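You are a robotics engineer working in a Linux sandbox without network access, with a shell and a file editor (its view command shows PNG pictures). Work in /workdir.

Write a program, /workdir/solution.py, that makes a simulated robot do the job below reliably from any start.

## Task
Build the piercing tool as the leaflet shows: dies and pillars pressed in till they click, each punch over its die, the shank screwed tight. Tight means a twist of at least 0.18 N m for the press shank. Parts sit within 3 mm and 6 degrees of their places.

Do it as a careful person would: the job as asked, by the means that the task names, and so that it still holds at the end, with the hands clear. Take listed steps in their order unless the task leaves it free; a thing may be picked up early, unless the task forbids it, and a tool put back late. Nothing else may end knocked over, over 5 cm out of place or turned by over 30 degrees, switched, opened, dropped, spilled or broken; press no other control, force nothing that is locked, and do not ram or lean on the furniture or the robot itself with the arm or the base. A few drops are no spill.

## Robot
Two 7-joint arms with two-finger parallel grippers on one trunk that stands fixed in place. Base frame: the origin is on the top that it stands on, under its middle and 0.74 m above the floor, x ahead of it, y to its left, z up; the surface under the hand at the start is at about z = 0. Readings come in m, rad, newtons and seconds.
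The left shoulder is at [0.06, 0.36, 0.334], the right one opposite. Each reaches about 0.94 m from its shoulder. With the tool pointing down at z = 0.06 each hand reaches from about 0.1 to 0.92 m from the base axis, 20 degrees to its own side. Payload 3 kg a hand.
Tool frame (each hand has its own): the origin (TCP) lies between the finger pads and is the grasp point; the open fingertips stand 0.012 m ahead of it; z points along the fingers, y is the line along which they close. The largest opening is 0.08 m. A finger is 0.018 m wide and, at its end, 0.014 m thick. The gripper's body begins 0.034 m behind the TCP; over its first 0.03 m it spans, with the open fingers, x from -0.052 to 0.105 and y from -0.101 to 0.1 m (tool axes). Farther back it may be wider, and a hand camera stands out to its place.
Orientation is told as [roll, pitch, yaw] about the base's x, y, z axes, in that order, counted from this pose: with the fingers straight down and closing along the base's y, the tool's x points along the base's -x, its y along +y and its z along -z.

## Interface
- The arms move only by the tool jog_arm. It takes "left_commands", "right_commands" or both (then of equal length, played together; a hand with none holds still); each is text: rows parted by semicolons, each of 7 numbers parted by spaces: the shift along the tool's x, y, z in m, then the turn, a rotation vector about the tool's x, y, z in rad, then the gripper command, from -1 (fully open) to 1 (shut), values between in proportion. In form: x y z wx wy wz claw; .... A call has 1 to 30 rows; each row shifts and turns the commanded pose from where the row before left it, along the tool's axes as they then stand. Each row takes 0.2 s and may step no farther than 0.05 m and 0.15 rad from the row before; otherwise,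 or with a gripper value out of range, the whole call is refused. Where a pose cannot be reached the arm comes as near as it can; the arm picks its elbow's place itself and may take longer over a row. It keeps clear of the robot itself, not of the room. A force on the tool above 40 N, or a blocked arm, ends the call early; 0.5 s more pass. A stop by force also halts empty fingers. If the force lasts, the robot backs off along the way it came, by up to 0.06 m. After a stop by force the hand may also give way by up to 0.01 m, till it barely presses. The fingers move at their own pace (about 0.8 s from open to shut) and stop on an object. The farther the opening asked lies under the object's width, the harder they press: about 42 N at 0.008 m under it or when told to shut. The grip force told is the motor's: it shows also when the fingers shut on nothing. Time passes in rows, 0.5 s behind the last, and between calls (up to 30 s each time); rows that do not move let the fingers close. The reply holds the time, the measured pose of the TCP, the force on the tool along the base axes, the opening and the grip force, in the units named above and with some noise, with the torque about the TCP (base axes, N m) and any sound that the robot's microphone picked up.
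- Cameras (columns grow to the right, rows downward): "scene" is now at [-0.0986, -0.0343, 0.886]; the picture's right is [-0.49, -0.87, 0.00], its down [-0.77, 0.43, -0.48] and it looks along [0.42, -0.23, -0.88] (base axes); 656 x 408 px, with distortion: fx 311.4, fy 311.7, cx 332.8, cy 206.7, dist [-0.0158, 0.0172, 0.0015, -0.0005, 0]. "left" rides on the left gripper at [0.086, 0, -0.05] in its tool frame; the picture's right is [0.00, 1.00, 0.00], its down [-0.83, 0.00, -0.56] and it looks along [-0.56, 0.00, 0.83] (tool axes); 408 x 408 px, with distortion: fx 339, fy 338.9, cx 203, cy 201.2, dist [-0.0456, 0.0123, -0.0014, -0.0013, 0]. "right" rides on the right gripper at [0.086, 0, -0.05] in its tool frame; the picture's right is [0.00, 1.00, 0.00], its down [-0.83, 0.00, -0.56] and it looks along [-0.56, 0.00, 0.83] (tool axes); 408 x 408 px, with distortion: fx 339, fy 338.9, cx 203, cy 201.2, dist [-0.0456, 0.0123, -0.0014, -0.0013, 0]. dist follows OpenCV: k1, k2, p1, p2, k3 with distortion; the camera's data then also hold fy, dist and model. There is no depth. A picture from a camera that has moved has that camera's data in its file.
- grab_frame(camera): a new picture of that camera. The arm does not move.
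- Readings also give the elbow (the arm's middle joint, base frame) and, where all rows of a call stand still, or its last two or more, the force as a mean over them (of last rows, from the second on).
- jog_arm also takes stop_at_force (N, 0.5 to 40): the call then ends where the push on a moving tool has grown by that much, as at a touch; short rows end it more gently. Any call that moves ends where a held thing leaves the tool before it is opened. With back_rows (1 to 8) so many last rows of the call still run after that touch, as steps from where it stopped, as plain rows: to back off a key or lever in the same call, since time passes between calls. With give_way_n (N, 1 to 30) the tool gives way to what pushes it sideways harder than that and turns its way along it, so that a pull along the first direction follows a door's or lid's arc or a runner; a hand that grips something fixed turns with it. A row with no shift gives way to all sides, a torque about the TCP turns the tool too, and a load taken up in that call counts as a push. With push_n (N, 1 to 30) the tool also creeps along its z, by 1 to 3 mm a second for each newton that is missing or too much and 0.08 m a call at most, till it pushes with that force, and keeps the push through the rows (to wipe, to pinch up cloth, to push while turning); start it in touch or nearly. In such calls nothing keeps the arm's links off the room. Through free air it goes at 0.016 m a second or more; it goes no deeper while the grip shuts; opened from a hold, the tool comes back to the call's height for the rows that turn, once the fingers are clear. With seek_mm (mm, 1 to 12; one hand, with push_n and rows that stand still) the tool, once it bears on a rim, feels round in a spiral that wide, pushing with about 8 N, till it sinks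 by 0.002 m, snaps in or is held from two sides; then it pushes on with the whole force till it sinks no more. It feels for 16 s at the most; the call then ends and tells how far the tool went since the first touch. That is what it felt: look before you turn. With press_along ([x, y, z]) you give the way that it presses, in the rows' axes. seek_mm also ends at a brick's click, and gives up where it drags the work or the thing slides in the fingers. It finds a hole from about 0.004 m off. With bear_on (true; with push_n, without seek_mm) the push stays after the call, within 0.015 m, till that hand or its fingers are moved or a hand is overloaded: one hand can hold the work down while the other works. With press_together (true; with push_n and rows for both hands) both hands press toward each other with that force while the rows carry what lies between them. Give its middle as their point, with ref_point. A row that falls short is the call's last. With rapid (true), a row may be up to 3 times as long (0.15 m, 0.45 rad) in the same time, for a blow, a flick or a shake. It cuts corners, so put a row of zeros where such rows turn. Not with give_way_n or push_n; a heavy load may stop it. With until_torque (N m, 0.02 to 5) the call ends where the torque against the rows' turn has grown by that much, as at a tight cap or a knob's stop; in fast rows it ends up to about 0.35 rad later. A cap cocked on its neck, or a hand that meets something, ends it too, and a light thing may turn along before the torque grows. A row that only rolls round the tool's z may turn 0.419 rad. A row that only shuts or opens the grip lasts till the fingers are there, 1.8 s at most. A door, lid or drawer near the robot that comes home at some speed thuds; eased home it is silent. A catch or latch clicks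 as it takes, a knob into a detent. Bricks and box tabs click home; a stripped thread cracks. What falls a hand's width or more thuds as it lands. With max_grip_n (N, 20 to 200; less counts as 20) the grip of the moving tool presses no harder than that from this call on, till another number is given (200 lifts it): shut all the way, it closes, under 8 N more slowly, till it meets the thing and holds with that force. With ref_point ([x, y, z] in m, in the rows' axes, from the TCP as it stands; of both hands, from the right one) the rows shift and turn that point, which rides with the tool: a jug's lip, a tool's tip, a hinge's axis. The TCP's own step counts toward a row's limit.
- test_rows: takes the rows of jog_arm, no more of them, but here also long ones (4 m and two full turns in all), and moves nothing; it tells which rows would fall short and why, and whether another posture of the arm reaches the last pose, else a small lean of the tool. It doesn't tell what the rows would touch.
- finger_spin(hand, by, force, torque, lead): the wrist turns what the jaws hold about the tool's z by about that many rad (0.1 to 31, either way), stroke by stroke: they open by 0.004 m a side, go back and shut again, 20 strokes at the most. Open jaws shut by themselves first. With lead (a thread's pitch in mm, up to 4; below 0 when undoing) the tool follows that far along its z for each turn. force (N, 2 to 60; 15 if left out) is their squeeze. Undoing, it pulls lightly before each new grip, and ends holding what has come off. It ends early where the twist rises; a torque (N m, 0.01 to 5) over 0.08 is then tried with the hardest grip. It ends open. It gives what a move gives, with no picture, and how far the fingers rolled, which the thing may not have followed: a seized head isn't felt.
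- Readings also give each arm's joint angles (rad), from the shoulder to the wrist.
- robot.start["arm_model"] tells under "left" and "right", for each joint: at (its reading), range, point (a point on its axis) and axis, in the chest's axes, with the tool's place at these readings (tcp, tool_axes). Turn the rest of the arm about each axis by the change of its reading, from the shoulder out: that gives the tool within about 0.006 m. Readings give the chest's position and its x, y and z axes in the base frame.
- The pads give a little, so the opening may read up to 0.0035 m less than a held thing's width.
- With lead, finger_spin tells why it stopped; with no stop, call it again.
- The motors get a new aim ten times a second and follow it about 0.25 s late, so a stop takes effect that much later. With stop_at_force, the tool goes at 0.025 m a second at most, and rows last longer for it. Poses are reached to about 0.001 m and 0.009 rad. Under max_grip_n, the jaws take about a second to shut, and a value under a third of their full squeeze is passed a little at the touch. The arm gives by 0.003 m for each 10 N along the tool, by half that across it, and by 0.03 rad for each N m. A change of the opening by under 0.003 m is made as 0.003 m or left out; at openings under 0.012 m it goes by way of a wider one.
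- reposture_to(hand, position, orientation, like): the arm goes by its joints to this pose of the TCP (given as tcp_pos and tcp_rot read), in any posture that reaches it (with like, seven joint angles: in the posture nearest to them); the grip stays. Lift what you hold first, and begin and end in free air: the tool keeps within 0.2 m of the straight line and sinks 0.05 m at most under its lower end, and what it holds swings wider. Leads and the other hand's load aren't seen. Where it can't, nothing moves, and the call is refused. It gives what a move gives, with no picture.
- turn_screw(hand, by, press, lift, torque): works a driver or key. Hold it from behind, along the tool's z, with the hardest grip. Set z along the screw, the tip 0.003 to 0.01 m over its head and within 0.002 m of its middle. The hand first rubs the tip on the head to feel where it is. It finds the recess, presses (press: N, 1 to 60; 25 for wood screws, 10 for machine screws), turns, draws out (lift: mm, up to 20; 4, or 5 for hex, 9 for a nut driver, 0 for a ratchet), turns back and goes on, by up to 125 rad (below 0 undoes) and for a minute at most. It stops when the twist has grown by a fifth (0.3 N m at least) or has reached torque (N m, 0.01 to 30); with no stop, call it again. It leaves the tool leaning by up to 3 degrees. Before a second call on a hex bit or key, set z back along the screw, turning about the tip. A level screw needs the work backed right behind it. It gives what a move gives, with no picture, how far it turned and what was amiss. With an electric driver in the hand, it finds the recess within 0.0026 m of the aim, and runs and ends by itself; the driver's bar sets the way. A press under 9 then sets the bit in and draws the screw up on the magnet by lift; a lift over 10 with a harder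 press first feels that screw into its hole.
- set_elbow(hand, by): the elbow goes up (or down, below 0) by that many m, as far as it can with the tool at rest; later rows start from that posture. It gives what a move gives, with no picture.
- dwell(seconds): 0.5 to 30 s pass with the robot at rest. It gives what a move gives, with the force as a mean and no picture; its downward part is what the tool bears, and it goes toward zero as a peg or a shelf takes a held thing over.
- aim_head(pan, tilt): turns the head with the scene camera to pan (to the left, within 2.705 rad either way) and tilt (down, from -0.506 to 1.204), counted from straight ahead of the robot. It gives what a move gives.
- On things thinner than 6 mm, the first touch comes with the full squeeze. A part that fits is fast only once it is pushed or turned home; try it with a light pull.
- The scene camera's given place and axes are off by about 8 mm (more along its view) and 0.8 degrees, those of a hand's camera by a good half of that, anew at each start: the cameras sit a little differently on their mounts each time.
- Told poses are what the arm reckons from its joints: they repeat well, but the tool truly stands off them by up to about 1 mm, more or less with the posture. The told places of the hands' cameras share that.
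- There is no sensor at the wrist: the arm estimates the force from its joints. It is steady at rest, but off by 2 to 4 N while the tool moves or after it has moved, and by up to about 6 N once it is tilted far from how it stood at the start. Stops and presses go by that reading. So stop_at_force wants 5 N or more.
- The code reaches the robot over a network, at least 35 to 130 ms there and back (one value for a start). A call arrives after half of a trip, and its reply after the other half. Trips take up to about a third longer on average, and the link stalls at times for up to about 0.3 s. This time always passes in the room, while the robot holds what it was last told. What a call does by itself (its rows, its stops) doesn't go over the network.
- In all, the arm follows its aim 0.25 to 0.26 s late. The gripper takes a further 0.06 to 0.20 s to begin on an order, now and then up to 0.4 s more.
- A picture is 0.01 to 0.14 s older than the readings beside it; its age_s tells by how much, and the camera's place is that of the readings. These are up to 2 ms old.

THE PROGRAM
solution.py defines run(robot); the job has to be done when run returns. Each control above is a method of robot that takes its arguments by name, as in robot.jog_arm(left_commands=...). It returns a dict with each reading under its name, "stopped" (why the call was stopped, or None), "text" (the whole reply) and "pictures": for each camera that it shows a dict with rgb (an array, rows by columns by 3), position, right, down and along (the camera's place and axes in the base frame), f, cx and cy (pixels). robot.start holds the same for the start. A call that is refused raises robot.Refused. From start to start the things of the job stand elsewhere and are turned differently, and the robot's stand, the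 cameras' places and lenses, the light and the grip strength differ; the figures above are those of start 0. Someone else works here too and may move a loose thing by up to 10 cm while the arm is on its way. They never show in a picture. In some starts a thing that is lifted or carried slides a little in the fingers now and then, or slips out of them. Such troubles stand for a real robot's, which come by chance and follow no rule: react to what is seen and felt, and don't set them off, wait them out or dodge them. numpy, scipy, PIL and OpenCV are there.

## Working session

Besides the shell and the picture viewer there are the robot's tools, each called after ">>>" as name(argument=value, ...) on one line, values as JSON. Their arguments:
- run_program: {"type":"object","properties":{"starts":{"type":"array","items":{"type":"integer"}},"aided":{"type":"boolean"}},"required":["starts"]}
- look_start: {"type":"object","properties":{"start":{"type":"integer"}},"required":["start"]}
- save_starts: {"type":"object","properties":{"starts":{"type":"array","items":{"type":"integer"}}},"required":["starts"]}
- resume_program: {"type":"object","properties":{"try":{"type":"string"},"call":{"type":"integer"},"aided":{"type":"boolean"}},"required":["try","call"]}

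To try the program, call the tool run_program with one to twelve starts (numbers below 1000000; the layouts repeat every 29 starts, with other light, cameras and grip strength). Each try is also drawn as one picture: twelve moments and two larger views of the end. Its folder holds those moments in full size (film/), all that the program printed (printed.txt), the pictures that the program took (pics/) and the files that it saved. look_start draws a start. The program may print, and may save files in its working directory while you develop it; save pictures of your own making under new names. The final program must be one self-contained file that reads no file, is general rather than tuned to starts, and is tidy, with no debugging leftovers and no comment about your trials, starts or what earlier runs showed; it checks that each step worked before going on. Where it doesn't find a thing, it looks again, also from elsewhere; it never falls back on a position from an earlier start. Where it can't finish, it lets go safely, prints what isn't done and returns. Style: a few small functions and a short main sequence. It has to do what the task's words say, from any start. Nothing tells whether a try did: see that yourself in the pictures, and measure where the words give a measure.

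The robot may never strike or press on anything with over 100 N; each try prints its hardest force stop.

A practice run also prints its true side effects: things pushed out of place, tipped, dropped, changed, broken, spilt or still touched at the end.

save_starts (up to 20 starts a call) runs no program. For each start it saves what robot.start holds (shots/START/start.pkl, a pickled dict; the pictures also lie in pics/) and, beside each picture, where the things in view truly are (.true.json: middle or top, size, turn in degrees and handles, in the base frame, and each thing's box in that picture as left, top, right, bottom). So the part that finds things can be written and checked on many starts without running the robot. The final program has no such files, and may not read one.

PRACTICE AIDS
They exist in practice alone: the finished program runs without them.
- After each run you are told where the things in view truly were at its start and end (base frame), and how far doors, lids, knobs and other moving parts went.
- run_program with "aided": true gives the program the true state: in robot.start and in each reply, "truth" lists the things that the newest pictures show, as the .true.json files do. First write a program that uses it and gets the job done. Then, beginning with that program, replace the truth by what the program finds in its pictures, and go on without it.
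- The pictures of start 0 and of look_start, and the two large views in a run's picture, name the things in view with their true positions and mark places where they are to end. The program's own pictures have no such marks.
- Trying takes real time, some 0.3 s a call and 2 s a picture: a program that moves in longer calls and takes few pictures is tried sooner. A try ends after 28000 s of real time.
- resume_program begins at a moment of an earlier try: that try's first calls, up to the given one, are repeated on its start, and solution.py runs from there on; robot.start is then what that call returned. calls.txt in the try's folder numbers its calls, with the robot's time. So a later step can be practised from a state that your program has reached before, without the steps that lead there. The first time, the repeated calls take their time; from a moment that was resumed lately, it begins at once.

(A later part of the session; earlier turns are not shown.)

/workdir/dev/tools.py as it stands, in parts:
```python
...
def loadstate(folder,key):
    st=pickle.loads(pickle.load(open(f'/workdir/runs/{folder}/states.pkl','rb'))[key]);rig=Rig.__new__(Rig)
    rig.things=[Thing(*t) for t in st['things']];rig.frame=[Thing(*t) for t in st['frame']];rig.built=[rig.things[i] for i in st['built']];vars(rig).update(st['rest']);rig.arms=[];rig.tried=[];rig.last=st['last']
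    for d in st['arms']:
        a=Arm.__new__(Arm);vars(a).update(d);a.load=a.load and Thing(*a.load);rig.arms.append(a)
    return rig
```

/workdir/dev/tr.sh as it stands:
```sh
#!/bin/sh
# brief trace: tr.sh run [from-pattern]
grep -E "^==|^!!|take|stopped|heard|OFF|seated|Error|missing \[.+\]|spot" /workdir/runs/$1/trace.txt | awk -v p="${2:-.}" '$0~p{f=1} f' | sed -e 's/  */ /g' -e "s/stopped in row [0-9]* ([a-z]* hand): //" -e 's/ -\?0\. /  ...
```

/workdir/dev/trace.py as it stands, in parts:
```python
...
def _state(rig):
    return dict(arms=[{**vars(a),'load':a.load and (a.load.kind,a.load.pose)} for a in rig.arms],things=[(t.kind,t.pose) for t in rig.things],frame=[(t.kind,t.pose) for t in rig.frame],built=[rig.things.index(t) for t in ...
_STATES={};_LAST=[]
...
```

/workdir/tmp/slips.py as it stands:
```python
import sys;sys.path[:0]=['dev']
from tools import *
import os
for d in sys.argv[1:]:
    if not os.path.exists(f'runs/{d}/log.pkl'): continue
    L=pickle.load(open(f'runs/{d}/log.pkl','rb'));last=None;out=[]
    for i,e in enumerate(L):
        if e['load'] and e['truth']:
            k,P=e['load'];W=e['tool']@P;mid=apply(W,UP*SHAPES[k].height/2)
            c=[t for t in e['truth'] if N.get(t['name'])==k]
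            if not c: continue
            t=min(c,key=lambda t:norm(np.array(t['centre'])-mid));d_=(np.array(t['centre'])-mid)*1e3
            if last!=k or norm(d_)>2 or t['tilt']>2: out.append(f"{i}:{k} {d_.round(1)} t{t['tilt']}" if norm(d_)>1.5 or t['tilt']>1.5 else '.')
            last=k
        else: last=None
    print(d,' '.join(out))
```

>>> run_program(starts=[6,11,28,47,25,13], aided=true)

```text
start 6: the program ran to its end; ended at 698 s after 356 calls; force stops 0; side effects: none; picture: runs/020_start6/film.png
truly, at the start (base frame, m): die shoe middle [0.332, -0.233, 0.01], turned -45.0 degrees; stripper collar middle [0.402, -0.417, 0.006], turned 154.0 degrees; blue die spring middle [0.592, -0.473, 0.014], turned 12.0 degrees; stripper collar middle [0.388, -0.334, 0.006], turned 104.0 degrees; blue die spring middle [0.29, -0.388, 0.014], turned -97.0 degrees; large piercing punch middle [0.235, -0.237, 0.031], turned -158.0 degrees; small piercing punch middle [0.313, -0.108, 0.031], turned -51.0 degrees; black stripper plate middle [0.163, -0.281, 0.005], turned -21.0 degrees; orange punch plate middle [0.452, -0.194, 0.018], turned 161.0 degrees; guide pillar middle [0.142, 0.03, 0.052], turned -21.0 degrees; guide pillar middle [0.191, 0.011, 0.052], turned -21.0 degrees; large die button middle [0.474, -0.351, 0.01], turned -58.0 degrees; small die button middle [0.152, -0.101, 0.01], turned 59.0 degrees; press shank middle [0.03, -0.191, 0.018], turned -45.0 degrees; piercing tool leaflet middle [0.625, -0.096, 0.133], turned -44.0 degrees; reducer leaflet middle [0.605, 0.323, 0.133], turned 135.0 degrees
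truly, at the end (base frame, m): die shoe middle [0.333, -0.234, 0.01], turned -45.0 degrees; stripper collar middle [0.369, -0.271, 0.026], turned 169.0 degrees; blue die spring middle [0.592, -0.473, 0.014], turned 12.0 degrees; stripper collar middle [0.296, -0.197, 0.026], turned -31.0 degrees; blue die spring middle [0.29, -0.388, 0.014], turned -97.0 degrees; large piercing punch middle [0.235, -0.237, 0.031], turned -158.0 degrees; small piercing punch middle [0.313, -0.108, 0.031], turned -51.0 degrees; black stripper plate middle [0.163, -0.281, 0.005], turned -21.0 degrees; orange punch plate middle [0.452, -0.194, 0.018], turned 161.0 degrees; guide pillar middle [0.369, -0.27, 0.051], turned -60.0 degrees; guide pillar middle [0.296, -0.197, 0.051], turned -135.0 degrees; large die button middle [0.321, -0.222, 0.019], turned -102.0 degrees; small die button middle [0.344, -0.245, 0.019], turned 119.0 degrees; press shank middle [0.03, -0.191, 0.018], turned -45.0 degrees

start 11: the program crashed; ended at 176 s after 100 calls; force stops 0; side effects: none; picture: runs/020_start11/film.png
truly, at the start (base frame, m): die shoe middle [0.285, -0.5, 0.01], turned -113.0 degrees; stripper collar middle [0.52, -0.547, 0.006], turned -94.0 degrees; blue die spring middle [0.607, -0.343, 0.014], turned -30.0 degrees; stripper collar middle [0.482, -0.205, 0.006], turned -81.0 degrees; blue die spring middle [0.161, -0.217, 0.014], turned -86.0 degrees; large piercing punch middle [0.21, -0.333, 0.031], turned 159.0 degrees; small piercing punch middle [0.113, -0.204, 0.031], turned -136.0 degrees; black stripper plate middle [0.377, -0.135, 0.005], turned -35.0 degrees; orange punch plate middle [0.41, -0.375, 0.018], turned -150.0 degrees;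 guide pillar middle [0.131, -0.005, 0.052], turned -58.0 degrees; guide pillar middle [0.159, -0.049, 0.052], turned -58.0 degrees; large die button middle [0.509, -0.319, 0.01], turned 94.0 degrees; small die button middle [0.307, -0.216, 0.01], turned 162.0 degrees; press shank middle [0.278, 0.002, 0.018], turned 22.0 degrees; piercing tool leaflet middle [0.565, -0.025, 0.133], turned -55.0 degrees
truly, at the end (base frame, m): die shoe middle [0.285, -0.5, 0.01], turned -113.0 degrees; stripper collar middle [0.52, -0.547, 0.006], turned -94.0 degrees; blue die spring middle [0.607, -0.343, 0.014], turned -30.0 degrees; stripper collar middle [0.482, -0.205, 0.006], turned -81.0 degrees; blue die spring middle [0.161, -0.217, 0.014], turned -86.0 degrees; large piercing punch middle [0.21, -0.333, 0.031], turned 159.0 degrees; small piercing punch middle [0.113, -0.204, 0.031], turned -136.0 degrees; black stripper plate middle [0.377, -0.135, 0.005], turned -35.0 degrees; orange punch plate middle [0.41, -0.375, 0.018], turned -150.0 degrees; guide pillar middle [0.131, -0.005, 0.052], turned -58.0 degrees; guide pillar middle [0.159, -0.049, 0.052], turned -58.0 degrees; large die button middle [0.5, -0.3, 0.012], turned 25.0 degrees; small die button middle [0.307, -0.216, 0.01], turned 162.0 degrees; press shank middle [0.278, 0.002, 0.018], turned 22.0 degrees; piercing tool leaflet middle [0.565, -0.025, 0.133], turned -55.0 degrees
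Traceback (most recent call last):
  File "solution.py", line 1488, in run
    try: _run(robot)
         ~~~~^^^^^^^
  File "solution.py", line 1413, in run
    fit(rig, left[0])
    ~~~^^^^^^^^^^^^^^
  File "solution.py", line 1431, in g
    r=f(*a,**k)
  File "solution.py", line 1431, in g
    r=f(*a,**k)
  File "solution.py", line 1400, in fit
    bring(rig, step)
    ~~~~~^^^^^^^^^^^
  File "solution.py", line 1353, in bring
    take(rig, carry)
    ~~~~^^^^^^^^^^^^
  File "solution.py", line 1431, in g
    r=f(*a,**k)
  File "solution.py", line 1103, in take
    recheck(rig, arm, part, 0.002)
    ~~~~~~~^^^^^^^^^^^^^^^^^^^^^^^
  File "solution.py", line 1092, in recheck
    raise Trouble(f"the {thing.kind} is not where it was")
          ~~~~~~~^^^^^^^^^^^^^^^^^^^^^^^^^^^^^^^^^^^^^^^^^
  File "solution.py", line 1476, in <lambda>
    Trouble.__init__=lambda s,*a:(print('!! #%d'%_N[0],*a),_keep('T%d'%_N[0]),_init(s,*a))[2]
                                                           ~~~~~^^^^^^^^^^^^^
  File "solution.py", line 1470, in _keep
    def _keep(key): _STATES[key]=_pickle.dumps(_state(_RIG[0]))
                                 ~~~~~~~~~~~~~^^^^^^^^^^^^^^^^^
_pickle.PicklingError: Can't pickle <class '<run_path>.Thing'>: import of module '<run_path>' failed

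start 28: the program ran to its end; ended at 1230 s after 608 calls; force stops 0; side effects: none; picture: runs/020_start28/film.png
truly, at the start (base frame, m): die shoe middle [0.261, 0.446, 0.01], turned 164.0 degrees; stripper collar middle [0.385, 0.181, 0.006], turned -13.0 degrees; blue die spring middle [0.351, 0.098, 0.014], turned 47.0 degrees; stripper collar middle [0.431, 0.124, 0.006], turned 16.0 degrees; blue die spring middle [0.355, 0.255, 0.014], turned 15.0 degrees; large piercing punch middle [0.369, 0.318, 0.031], turned 38.0 degrees; small piercing punch middle [0.333, 0.016, 0.031], turned -62.0 degrees; black stripper plate middle [0.145, 0.024, 0.005], turned -145.0 degrees; orange punch plate middle [0.538, 0.268, 0.018], turned 58.0 degrees; guide pillar middle [0.56, 0.43, 0.052], turned -137.0 degrees; guide pillar middle [0.522, 0.395, 0.052], turned -137.0 degrees; large die button middle [0.234, 0.188, 0.01], turned 21.0 degrees; small die button middle [0.401, 0.401, 0.01], turned -158.0 degrees; press shank middle [0.395, 0.528, 0.018], turned 24.0 degrees; pillar and punch holder middle [0.503, 0.377, 0.012], turned -137.0 degrees; piercing tool leaflet middle [0.522, -0.047, 0.133], turned -136.0 degrees
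truly, at the end (base frame, m): die shoe middle [0.26, 0.446, 0.01], turned 164.0 degrees; large piercing punch middle [0.276, 0.441, 0.065], turned 94.0 degrees; black stripper plate middle [0.26, 0.446, 0.037], turned 164.0 degrees; orange punch plate middle [0.26, 0.446, 0.088], turned 164.0 degrees; guide pillar middle [0.31, 0.431, 0.051], turned -121.0 degrees; guide pillar middle [0.21, 0.46, 0.051], turned -92.0 degrees; press shank middle [0.26, 0.446, 0.114], turned -92.0 degrees

start 47: the program crashed; ended at 144 s after 80 calls; force stops 0; side effects: none; picture: runs/020_start47/film.png
truly, at the start (base frame, m): die shoe middle [0.418, 0.199, 0.01], turned -47.0 degrees; stripper collar middle [0.251, 0.023, 0.006], turned -107.0 degrees; blue die spring middle [0.24, 0.089, 0.014], turned 118.0 degrees; stripper collar middle [0.299, 0.353, 0.006], turned 154.0 degrees; blue die spring middle [0.147, 0.012, 0.014], turned -77.0 degrees; large piercing punch middle [0.575, 0.295, 0.031], turned -149.0 degrees; small piercing punch middle [0.152, 0.168, 0.031], turned -102.0 degrees; black stripper plate middle [0.194, 0.41, 0.005], turned 117.0 degrees; orange punch plate middle [-0.006, 0.192, 0.018], turned 114.0 degrees; guide pillar middle [0.568, 0.404, 0.052], turned -131.0 degrees; guide pillar middle [0.534, 0.364, 0.052], turned -131.0 degrees; large die button middle [0.527, 0.255, 0.01], turned 46.0 degrees; small die button middle [0.502, 0.537, 0.01], turned -163.0 degrees; press shank middle [0.313, 0.437, 0.018], turned -72.0 degrees; piercing tool leaflet middle [0.622, 0.088, 0.133], turned -136.0 degrees; pillar and punch holder middle [0.517, 0.345, 0.012], turned -131.0 degrees
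truly, at the end (base frame, m): die shoe middle [0.418, 0.199, 0.01], turned -47.0 degrees; stripper collar middle [0.251, 0.023, 0.006], turned -107.0 degrees; blue die spring middle [0.24, 0.089, 0.014], turned 118.0 degrees; stripper collar middle [0.299, 0.353, 0.006], turned 154.0 degrees; blue die spring middle [0.147, 0.012, 0.014], turned -77.0 degrees; large piercing punch middle [0.575, 0.295, 0.031], turned -149.0 degrees; small piercing punch middle [0.152, 0.168, 0.031], turned -102.0 degrees; black stripper plate middle [0.194, 0.41, 0.005], turned 117.0 degrees; orange punch plate middle [-0.006, 0.192, 0.018], turned 114.0 degrees; guide pillar middle [0.568, 0.404, 0.052], turned -131.0 degrees; guide pillar middle [0.534, 0.364, 0.052], turned -131.0 degrees; large die button middle [0.527, 0.255, 0.01], turned 46.0 degrees; small die button middle [0.502, 0.537, 0.01], turned -163.0 degrees; press shank middle [0.313, 0.437, 0.018], turned -72.0 degrees; pillar and punch holder middle [0.517, 0.345, 0.012], turned -131.0 degrees; piercing tool leaflet middle [0.622, 0.088, 0.133], turned -136.0 degrees
Traceback (most recent call last):
  File "solution.py", line 1488, in run
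    try: _run(robot)
         ~~~~^^^^^^^
  File "solution.py", line 1413, in run
    fit(rig, left[0])
    ~~~^^^^^^^^^^^^^^
  File "solution.py", line 1431, in g
    r=f(*a,**k)
  File "solution.py", line 1431, in g
    r=f(*a,**k)
  File "solution.py", line 1400, in fit
    bring(rig, step)
    ~~~~~^^^^^^^^^^^
  File "solution.py", line 1353, in bring
    take(rig, carry)
    ~~~~^^^^^^^^^^^^
  File "solution.py", line 1431, in g
    r=f(*a,**k)
  File "solution.py", line 1101, in take
    recheck(rig, arm, part)
    ~~~~~~~^^^^^^^^^^^^^^^^
  File "solution.py", line 1092, in recheck
    raise Trouble(f"the {thing.kind} is not where it was")
          ~~~~~~~^^^^^^^^^^^^^^^^^^^^^^^^^^^^^^^^^^^^^^^^^
  File "solution.py", line 1476, in <lambda>
    Trouble.__init__=lambda s,*a:(print('!! #%d'%_N[0],*a),_keep('T%d'%_N[0]),_init(s,*a))[2]
                                                           ~~~~~^^^^^^^^^^^^^
  File "solution.py", line 1470, in _keep
    def _keep(key): _STATES[key]=_pickle.dumps(_state(_RIG[0]))
                                 ~~~~~~~~~~~~~^^^^^^^^^^^^^^^^^
_pickle.PicklingError: Can't pickle <class '<run_path>.Thing'>: import of module '<run_path>' failed

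start 25: the program ran to its end; ended at 1600 s after 893 calls; force stops 1, the hardest at 45 N; side effects: none; picture: runs/020_start25/film.png
truly, at the start (base frame, m): die shoe middle [0.244, -0.389, 0.01], turned -151.0 degrees; stripper collar middle [0.402, -0.427, 0.006], turned 116.0 degrees; blue die spring middle [0.23, -0.274, 0.014], turned -145.0 degrees; stripper collar middle [0.302, -0.542, 0.006], turned 68.0 degrees; blue die spring middle [0.56, -0.269, 0.014], turned -39.0 degrees; large piercing punch middle [0.429, -0.259, 0.031], turned 131.0 degrees; small piercing punch middle [0.35, -0.111, 0.031], turned 92.0 degrees; black stripper plate middle [0.37, -0.312, 0.005], turned -52.0 degrees; orange punch plate middle [0.575, -0.414, 0.018], turned -17.0 degrees; guide pillar middle [0.037, -0.103, 0.052], turned -8.0 degrees; guide pillar middle [0.088, -0.11, 0.052], turned -8.0 degrees; large die button middle [0.263, 0.075, 0.01], turned 76.0 degrees; small die button middle [0.184, 0.111, 0.01], turned -93.0 degrees; press shank middle [0.318, -0.177, 0.018], turned -4.0 degrees; piercing tool leaflet middle [0.605, -0.079, 0.133], turned -44.0 degrees; reducer leaflet middle [0.605, 0.323, 0.133], turned 135.0 degrees
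truly, at the end (base frame, m): die shoe middle [0.243, -0.389, 0.01], turned -151.0 degrees; stripper collar middle [0.289, -0.364, 0.026], turned 39.0 degrees; blue die spring middle [0.23, -0.274, 0.014], turned -145.0 degrees; stripper collar middle [0.197, -0.414, 0.026], turned 100.0 degrees; blue die spring middle [0.56, -0.269, 0.014], turned -39.0 degrees; large piercing punch middle [0.429, -0.259, 0.031], turned 131.0 degrees; small piercing punch middle [0.35, -0.111, 0.031], turned 92.0 degrees; black stripper plate middle [0.37, -0.312, 0.005], turned -52.0 degrees; orange punch plate middle [0.575, -0.414, 0.018], turned -17.0 degrees; guide pillar middle [0.197, -0.414, 0.051], turned 136.0 degrees; guide pillar middle [0.289, -0.364, 0.051], turned 59.0 degrees; large die button middle [0.257, -0.382, 0.019], turned -132.0 degrees; small die button middle [0.229, -0.397, 0.019], turned 94.0 degrees; press shank middle [0.318, -0.177, 0.018], turned -4.0 degrees

start 13: the program ran to its end; ended at 1419 s after 751 calls; force stops 1, the hardest at 40 N; side effects: none; picture: runs/020_start13/film.png
truly, at the start (base frame, m): die shoe middle [0.251, 0.34, 0.01], turned -120.0 degrees; stripper collar middle [0.301, -0.019, 0.006], turned -153.0 degrees; blue die spring middle [0.281, 0.118, 0.014], turned -103.0 degrees; stripper collar middle [0.338, 0.281, 0.006], turned 47.0 degrees; blue die spring middle [0.332, 0.053, 0.014], turned 14.0 degrees; large piercing punch middle [0.57, 0.306, 0.031], turned -80.0 degrees; small piercing punch middle [0.357, 0.217, 0.031], turned -59.0 degrees; black stripper plate middle [0.185, 0.054, 0.005], turned 70.0 degrees; orange punch plate middle [0.498, 0.213, 0.018], turned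 54.0 degrees; guide pillar middle [0.564, 0.409, 0.052], turned -135.0 degrees; guide pillar middle [0.528, 0.372, 0.052], turned -135.0 degrees; large die button middle [0.472, 0.52, 0.01], turned 127.0 degrees; small die button middle [0.471, 0.416, 0.01], turned 118.0 degrees; press shank middle [0.37, 0.446, 0.018], turned -91.0 degrees; piercing tool leaflet middle [0.53, 0.0, 0.133], turned -134.0 degrees; pillar and punch holder middle [0.509, 0.354, 0.012], turned -135.0 degrees
truly, at the end (base frame, m): die shoe middle [0.251, 0.34, 0.01], turned -120.0 degrees; black stripper plate middle [0.251, 0.34, 0.037], turned -120.0 degrees; orange punch plate middle [0.251, 0.341, 0.088], turned -120.0 degrees; guide pillar middle [0.225, 0.295, 0.051], turned -163.0 degrees; guide pillar middle [0.277, 0.386, 0.051], turned -41.0 degrees; press shank middle [0.251, 0.341, 0.114], turned -45.0 degrees
```

```bash
cd /workdir; sed -i "s/'robot','reply','tried')}/'robot','reply','tried','doubted')}/; s/rig.arms=\[\];rig.tried=\[\]/rig.arms=[];rig.tried=[];rig.doubted=[]/" dev/trace.py dev/tools.py; awk '/== stripper/{f=1} f' runs/020_start6/trace.txt | head -60 | cut -c1-170 | sed -e 's/  */ /g'; echo; awk '/== large die/{f=1} f' runs/020_start11/trace.txt | tail -n +25| head -50 | cut -c1-170 | sed -e 's/  */ /g'; echo;  awk '/== large die/{f=1} f' runs/020_start47/trace.txt | tail -n +15| head -30 | cut -c1-170 | sed -e 's/  */ /g'
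```

```text
== stripper 0 call 307 cpu68
 #308 jog l t553 [-242.7 788.9 521.5] F [ 0.7 -2.1 1.6] w34.1 sl0.80 
 #309 jog r t553 [ 368.5 -270.3 146.8] F [ 0.7 -0.1 0.3] w34.1 sl0.29 
 >> drag #309
 #310 jog l t560 [-242.7 788.9 521.5] F [ 0.6 -2.3 1.5] w0.0 sl0.80 
 #311 rep r t563 [ 351.3 -714.7 393.6] F [1.3 0.3 1.1] w34.1 sl0.81 
 #312 rep r t565 [-354.9 -681.1 520.8] F [0.7 0.3 1.3] w34.1 sl0.48 
 #313 rep l t569 [267. 907.7 428. ] F [ 0.3 -1.3 0.4] w0.0 sl1.22 {'OFF': ([-1.44, 0.02, 0.23, 1.81, 0.0, 1.23, -0.17], [-1.23, 0.02, 0.02, 1.81, 0.01, 1.23, -0.17])
 #314 rep l t572 [682. 538.4 378.6] F [-0.7 -1.6 0.3] w0.0 sl1.23 
 #315 rep l t574 [617.8 -61.2 350. ] F [ 0.5 -2.6 -0.6] w0.0 sl1.24 
 #316 rep l t576 [ 163.5 -280.6 140.4] F [ 1.7 -1.7 1.4] w0.0 sl0.79 
 spot v49 stripper 0.39 [ 0.4 -0. 0. 0. 0. 10.5]
 #319 jog l t580 [ 162.9 -281.3 87.9] F [ 0.8 -1.4 2.3] w0.0 sl0.70 
 #320 jog l t587 [ 163. -281.1 87.1] F [ 0.8 -1.7 1.8] w0.0 sl0.70 
 #321 jog l t594 [ 163. -281.1 87.1] F [ 0.6 -1.5 1.8] w0.0 sl0.70 
 #322 jog l t596 [ 163. -281.1 87.1] F [ 1. -1.8 1.6] w0.0 sl0.70 
 #323 jog l t598 [ 162.9 -279.6 139.8] F [ 0.6 -1. 1.2] w0.0 sl0.78 
 #324 jog l t599 [ 163. -279.7 139.6] F [ 0.8 -1.1 1.2] w0.0 sl0.78 
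 #325 jog r t600 [-355.3 -680.3 521. ] F [ 1.7 -0.8 1.4] w34.1 sl0.48 
 >> drag #325
 #326 rep l t608 [ 357.6 -219.2 200.3] F [ 1. -0.8 1.6] w0.0 sl1.03 
 #327 rep l t610 [ 163. -280.7 140.1] F [ 0.4 -1.7 1.8] w0.0 sl1.09 
 spot v50 stripper 0.34 [ 0.5 0.1 0. -0. 0. -7.4]
 #330 jog l t615 [ 161.4 -280.8 88.4] F [ 0.7 -1.7 1.1] w0.0 sl0.99 
 #331 jog l t621 [ 161.6 -280.7 88.4] F [ 0.6 -1.8 1. ] w0.0 sl0.99 
 #332 jog l t628 [ 161.6 -280.7 88.4] F [ 0.8 -1.9 1. ] w0.0 sl0.99 
 #333 jog l t630 [ 161.6 -280.7 88.4] F [ 0.8 -1.7 1.1] w0.0 sl0.99 
 #334 jog l t632 [ 162.6 -280.8 140.5] F [ 0.7 -1.2 1.3] w0.0 sl1.09 
 #335 jog l t633 [ 162.5 -280.9 140.2] F [ 0.7 -1.5 1.4] w0.0 sl1.09 
 #336 jog r t634 [-355.4 -680.3 520.9] F [ 1.8 -0.6 1.2] w34.1 sl0.49 
 >> drag #336
!! #336 no hand reaches the top of the stripper
stripper: no hand reaches the top of the stripper
 #337 jog l t640 [ 162.5 -280.9 140.2] F [ 0.5 -1.4 1.4] w0.0 sl1.09 
 #338 jog r t640 [-355.4 -680.3 521. ] F [ 2. -0.5 1.1] w34.1 sl0.49 
 >> drag #338
!! #338 no hand reaches the top of the stripper
stripper: no hand reaches the top of the stripper
 #339 jog l t646 [ 162.5 -280.9 140.2] F [ 0.9 -1.3 1.5] w0.0 sl1.09 
 #340 jog r t647 [-355.4 -680.3 520.9] F [ 1.9 -0.3 1.1] w34.1 sl0.49 
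 >> drag #340
!! #340 no hand reaches the top of the stripper
stripper: no hand reaches the top of the stripper
 #341 jog l t652 [ 162.5 -280.9 140.2] F [ 0.8 -1.5 1.4] w0.0 sl1.09 
 #342 jog r t653 [-355.4 -680.3 520.9] F [ 2.1 -0.4 1. ] w34.1 sl0.49 
 >> drag #342
!! #342 no hand reaches the top of the stripper
stripper: no hand reaches the top of the stripper
 #343 jog l t659 [ 162.5 -280.9 140.2] F [ 0.9 -1.5 1.6] w0.0 sl1.09 
 #344 jog r t660 [-355.4 -680.3 520.9] F [ 1.9 -0.4 0.9] w34.1 sl0.49 
 >> drag #344
!! #344 no hand reaches the top of the stripper
stripper: no hand reaches the top of the stripper
 #345 jog l t665 [ 162.5 -280.9 140.2] F [ 0.7 -1.4 1.4] w0.0 sl1.09 
 #346 jog r t666 [-355.4 -680.3 520.9] F [ 1.6 -0.5 1.1] w34.1 sl0.49 
 >> drag #346
!! #346 no hand reaches the top of the stripper
stripper: no hand reaches the top of the stripper
 #347 jog l t672 [ 162.5 -280.9 140.2] F [ 0.8 -1.5 1.7] w0.0 sl1.09 
 #348 jog r t673 [-355.4 -680.3 520.9] F [ 1.9 -0.5 1. ] w34.1 sl0.49 

 #85 jog l t156 [-237.5 792.2 521. ] F [ 0. -0.8 -0.6] w79.9 sl0.82 
 #86 jog r t156 [ 507.3 -320. 145.1] F [-2. -1.5 -0.5] w0.0 sl0.65 
 >> recover #86
 >> search #86
 #87 rep r t158 [ 549.2 -319.6 309.1] F [-2.6 -1. -0.2] w0.0 sl1.24 
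 find [('large die', 0.36, [499.0, -301.0, 0.0], 0)]
 missing []
 take right large die [ 499.4 -301.3 0. ] slant 0.25 cost 1.3+1.7
 #90 jog r t163 [ 549.4 -319.7 309. ] F [-2.5 -1.1 -0.3] w38.1 sl1.24 
 #91 rep r t165 [ 499.4 -302.2 144.5] F [-0.7 -0.7 -0.5] w38.1 sl0.62 
 spot v21 large die 0.25 [-0.3 2.5 0. 0. 0. 0. ]
 #94 jog r t169 [ 497. -299.4 45.2] F [-1.7 -0.8 0.3] w38.1 sl0.63 
 spot v22 large die 0.18 [-0.8 0.7 0. 0. 0. 0. ]
 #97 jog r t173 [ 497.1 -299.8 160.8] F [-1.6 -1.3 0.1] w38.1 sl0.62 
 >> search #97
 #98 rep r t175 [ 533.1 -278.3 310.2] F [-3.2 -1.8 0. ] w38.1 sl1.17 
 find [('large die', 0.35, [499.0, -301.0, 0.0], 0)]
 missing []
!! #100 the large die is not where it was
Traceback (most recent call last):
 File "solution.py", line 1488, in run
 try: _run(robot)
 ~~~~^^^^^^^
 File "solution.py", line 1413, in run
 fit(rig, left[0])
 ~~~^^^^^^^^^^^^^^
 File "solution.py", line 1431, in g
 r=f(*a,**k)
 File "solution.py", line 1431, in g
 r=f(*a,**k)
 File "solution.py", line 1400, in fit
 bring(rig, step)
 ~~~~~^^^^^^^^^^^
 File "solution.py", line 1353, in bring
 take(rig, carry)
 ~~~~^^^^^^^^^^^^
 File "solution.py", line 1431, in g
 r=f(*a,**k)
 File "solution.py", line 1103, in take
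 recheck(rig, arm, part, 0.002)
 ~~~~~~~^^^^^^^^^^^^^^^^^^^^^^^
 File "solution.py", line 1092, in recheck
 raise Trouble(f"the {thing.kind} is not where it was")
 ~~~~~~~^^^^^^^^^^^^^^^^^^^^^^^^^^^^^^^^^^^^^^^^^
 File "solution.py", line 1476, in <lambda>
 Trouble.__init__=lambda s,*a:(print('!! #%d'%_N[0],*a),_keep('T%d'%_N[0]),_init(s,*a))[2]
 ~~~~~^^^^^^^^^^^^^
 File "solution.py", line 1470, in _keep
 def _keep(key): _STATES[key]=_pickle.dumps(_state(_RIG[0]))
 ~~~~~~~~~~~~~^^^^^^^^^^^^^^^^^

 #74 rep r t139 [528. 255.6 144.9] F [-0.4 -0.8 0.7] w37.8 sl0.53 
 spot v18 large die 0.17 [0.7 0.7 0. 0. 0. 0. ]
 #77 jog r t141 [527.9 255.8 159.9] F [-0.4 0.4 1.1] w37.8 sl0.53 
 >> search #77
 #78 rep r t143 [489.2 277.9 308.9] F [-0.8 -0.4 2.4] w37.8 sl0.38 
 find [('large die', 0.44, [528.0, 257.0, 0.0], 0)]
 missing []
!! #80 the large die is not where it was
Traceback (most recent call last):
 File "solution.py", line 1488, in run
 try: _run(robot)
 ~~~~^^^^^^^
 File "solution.py", line 1413, in run
 fit(rig, left[0])
 ~~~^^^^^^^^^^^^^^
 File "solution.py", line 1431, in g
 r=f(*a,**k)
 File "solution.py", line 1431, in g
 r=f(*a,**k)
 File "solution.py", line 1400, in fit
 bring(rig, step)
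 ~~~~~^^^^^^^^^^^
 File "solution.py", line 1353, in bring
 take(rig, carry)
 ~~~~^^^^^^^^^^^^
 File "solution.py", line 1431, in g
 r=f(*a,**k)
 File "solution.py", line 1101, in take
 recheck(rig, arm, part)
 ~~~~~~~^^^^^^^^^^^^^^^^
```

```bash
cd /workdir; sh dev/tr.sh 020_start25 | grep -v -E "spot|OFF|refused" | head -90; python3 tmp/slips.py $(cd runs; ls -d 020_*)
```

```text
== large die -16 call 50 cpu24
 take left large die [262.7 75.2 0 ] slant -0.25 cost 2.2+0.8
 #106 jog l t212 [ 261.8 -379.7 140. ] F [0.2 0.3 1.8] w0.0 sl0.58 {'stopped': 'the arm was blocked (arm near the other arm)'}
!! #106 the left arm did not get through
 #112 jog l t227 [ 257.6 -381.8 41.6] F [ 1.4 -0.3 1.4] w0.0 sl0.51 {'stopped': 'force'}
 #118 jog l t232 [ 257.8 -381. 40.4] F [1.9 0.1 0.9] w0.0 sl0.53 {'stopped': 'the force on the tool passed its limit at 45 N (the readings are from af
== small die 16 call 119 cpu33
 take left small die [184.3 112.2 0 ] slant -0.50 cost 3.2+0.5
 #137 jog l t268 [185.8 110.5 97.5] F [0. 0 0.2] w0.0 foot [186.1 110.3 74.3] sl0.26 {'stopped': 'the held thing left the tool'}
!! #137 the small die slipped out
 take left small die [154. 6.3 0 ] slant -0.50 cost 3.1+0.6
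 #167 jog l t319 [ 229.6 -396. 43.5] F [-0.9 0.8 2.2] w16.8 foot [ 229.1 -396.3 19.4] sl0.39 {'stopped': 'force'}
!! #183 the left arm did not get through
!! #189 the left arm did not get through
 #198 jog l t375 [ 227.2 -398.5 43.2] F [ 0.1 -0.8 1.9] w0.0 sl0.22 {'stopped': 'force'}
 #203 jog l t380 [ 226.9 -397.9 42.3] F [-1.5 3.5 29.1] w0.0 sl0.22 {'heard': 'snap'}
== pillar -52 call 204 cpu43
 take left pillar [ 88.2 -110. 5. ] slant 0.00 cost 1.4+0.3
 #243 jog l t458 [ 288.6 -363.8 111.7] F [0.8 0.9 0.7] w0.0 sl0.65 {'stopped': 'force'}
 #248 jog l t463 [ 289.3 -365.9 110.4] F [-1.6 4.2 29.9] w0.0 sl0.65 {'heard': 'snap'}
== pillar 52 call 249 cpu48
 take left pillar [ 36.7 -102.7 5. ] slant -0.50 cost 4.7+5.2
 #304 jog l t592 [ 198.2 -413.5 114.5] F [-1.3 1.3 2.2] w0.0 sl0.42 {'stopped': 'force'}
 #307 jog l t595 [ 198.7 -414.5 113.3] F [-1.9 6.5 17.8] w0.0 sl0.42 {'heard': 'snap'}
== collar -52 call 308 cpu66
 take left collar [ 400.9 -427.4 0 ] slant 0.50 cost 2.9+0.3
 seated 0.8
== collar 52 call 336 cpu76
 take right collar [ 300.4 -542.8 0 ] slant 0.75 cost 3.9+4.1
 seated 2.6
 #391 jog r t761 [ 200.3 -420.3 46. ] F [-1.5 1.1 2.6] w18.6 sl0.33 {'stopped': 'force'}
!! #394 the collar is not home
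 seated 6.9
!! #408 the collar is not home
 seated 3.6
 #423 jog l t822 [ 202.2 -413. 47.3] F [-1.6 2.7 2.6] w18.6 sl0.22 {'stopped': 'force'}
!! #426 the collar is not home
 seated 2.6
 #433 jog l t837 [ 202. -413.3 47.2] F [-0.1 1.9 1.9] w18.6 sl0.22 {'stopped': 'force'}
!! #436 the collar is not home
 seated inf
!! #440 the collar is not home
 seated inf
 missing ['collar']
 missing ['collar']
 missing ['collar']
 missing ['collar']
 missing ['collar']
 missing ['collar']
!! #522 the collar is nowhere to be seen
 missing ['collar']
 missing ['collar']
 missing ['collar']
 missing ['collar']
 missing ['collar']
 missing ['collar']
!! #605 the collar is nowhere to be seen
 missing ['collar']
 missing ['collar']
 missing ['collar']
 missing ['collar']
 missing ['collar']
 missing ['collar']
!! #689 the collar is nowhere to be seen
 missing ['collar']
 missing ['collar']
 missing ['collar']
 missing ['collar']
 missing ['collar']
 missing ['collar']
!! #772 the collar is nowhere to be seen
 missing ['collar']
 missing ['collar']
 missing ['collar']
 missing ['collar']
 missing ['collar']
 missing ['collar']
!! #856 the collar is nowhere to be seen
!! #856 the collar could not be built in
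020_start11 
020_start13 . . 34:pillar [  0.    1.3 -14. ] t1 35:pillar [  0.3   1.2 -14.3] t1 36:pillar [ -0.9   0.7 -14.5] t1 37:pillar [ -0.7   0.5 -14.2] t1 38:pillar [ -1.3   0.2 -14.1] t2 39:pillar [  0.1   0.2 -13.7] t0 40:pillar [ -1.5   0.4 -14.5] t1 41:pillar [ -1.7   1.1 -13.9] t1 42:pillar [ -0.4   0.7 -14.3] t0 43:pillar [ -0.6   0.8 -13.1] t1 44:pillar [ -0.6   1.  -13.9] t1 45:pillar [ -1.    0.6 -13.1] t1 . . 53:pillar [-0.5 -0.4 -0.9] t63 57:pillar [-1.3  1.1 -0. ] t0 . . . . . . . . . .
020_start25 20:large die [-1.9 -0.7 -3.2] t1 27:small die [-1.3 -0.2 -0.8] t179 28:small die [-1.9 -0.  -1.1] t179 29:small die [-2.2 -0.7 -0.2] t176 . 36:pillar [-7.1 -1.7 -1.2] t9 .
020_start28 . . . . . . . 58:spring [-0.1 -0.4 -2.3] t1 . . . . .
020_start47 
020_start6 . . . . . .
```

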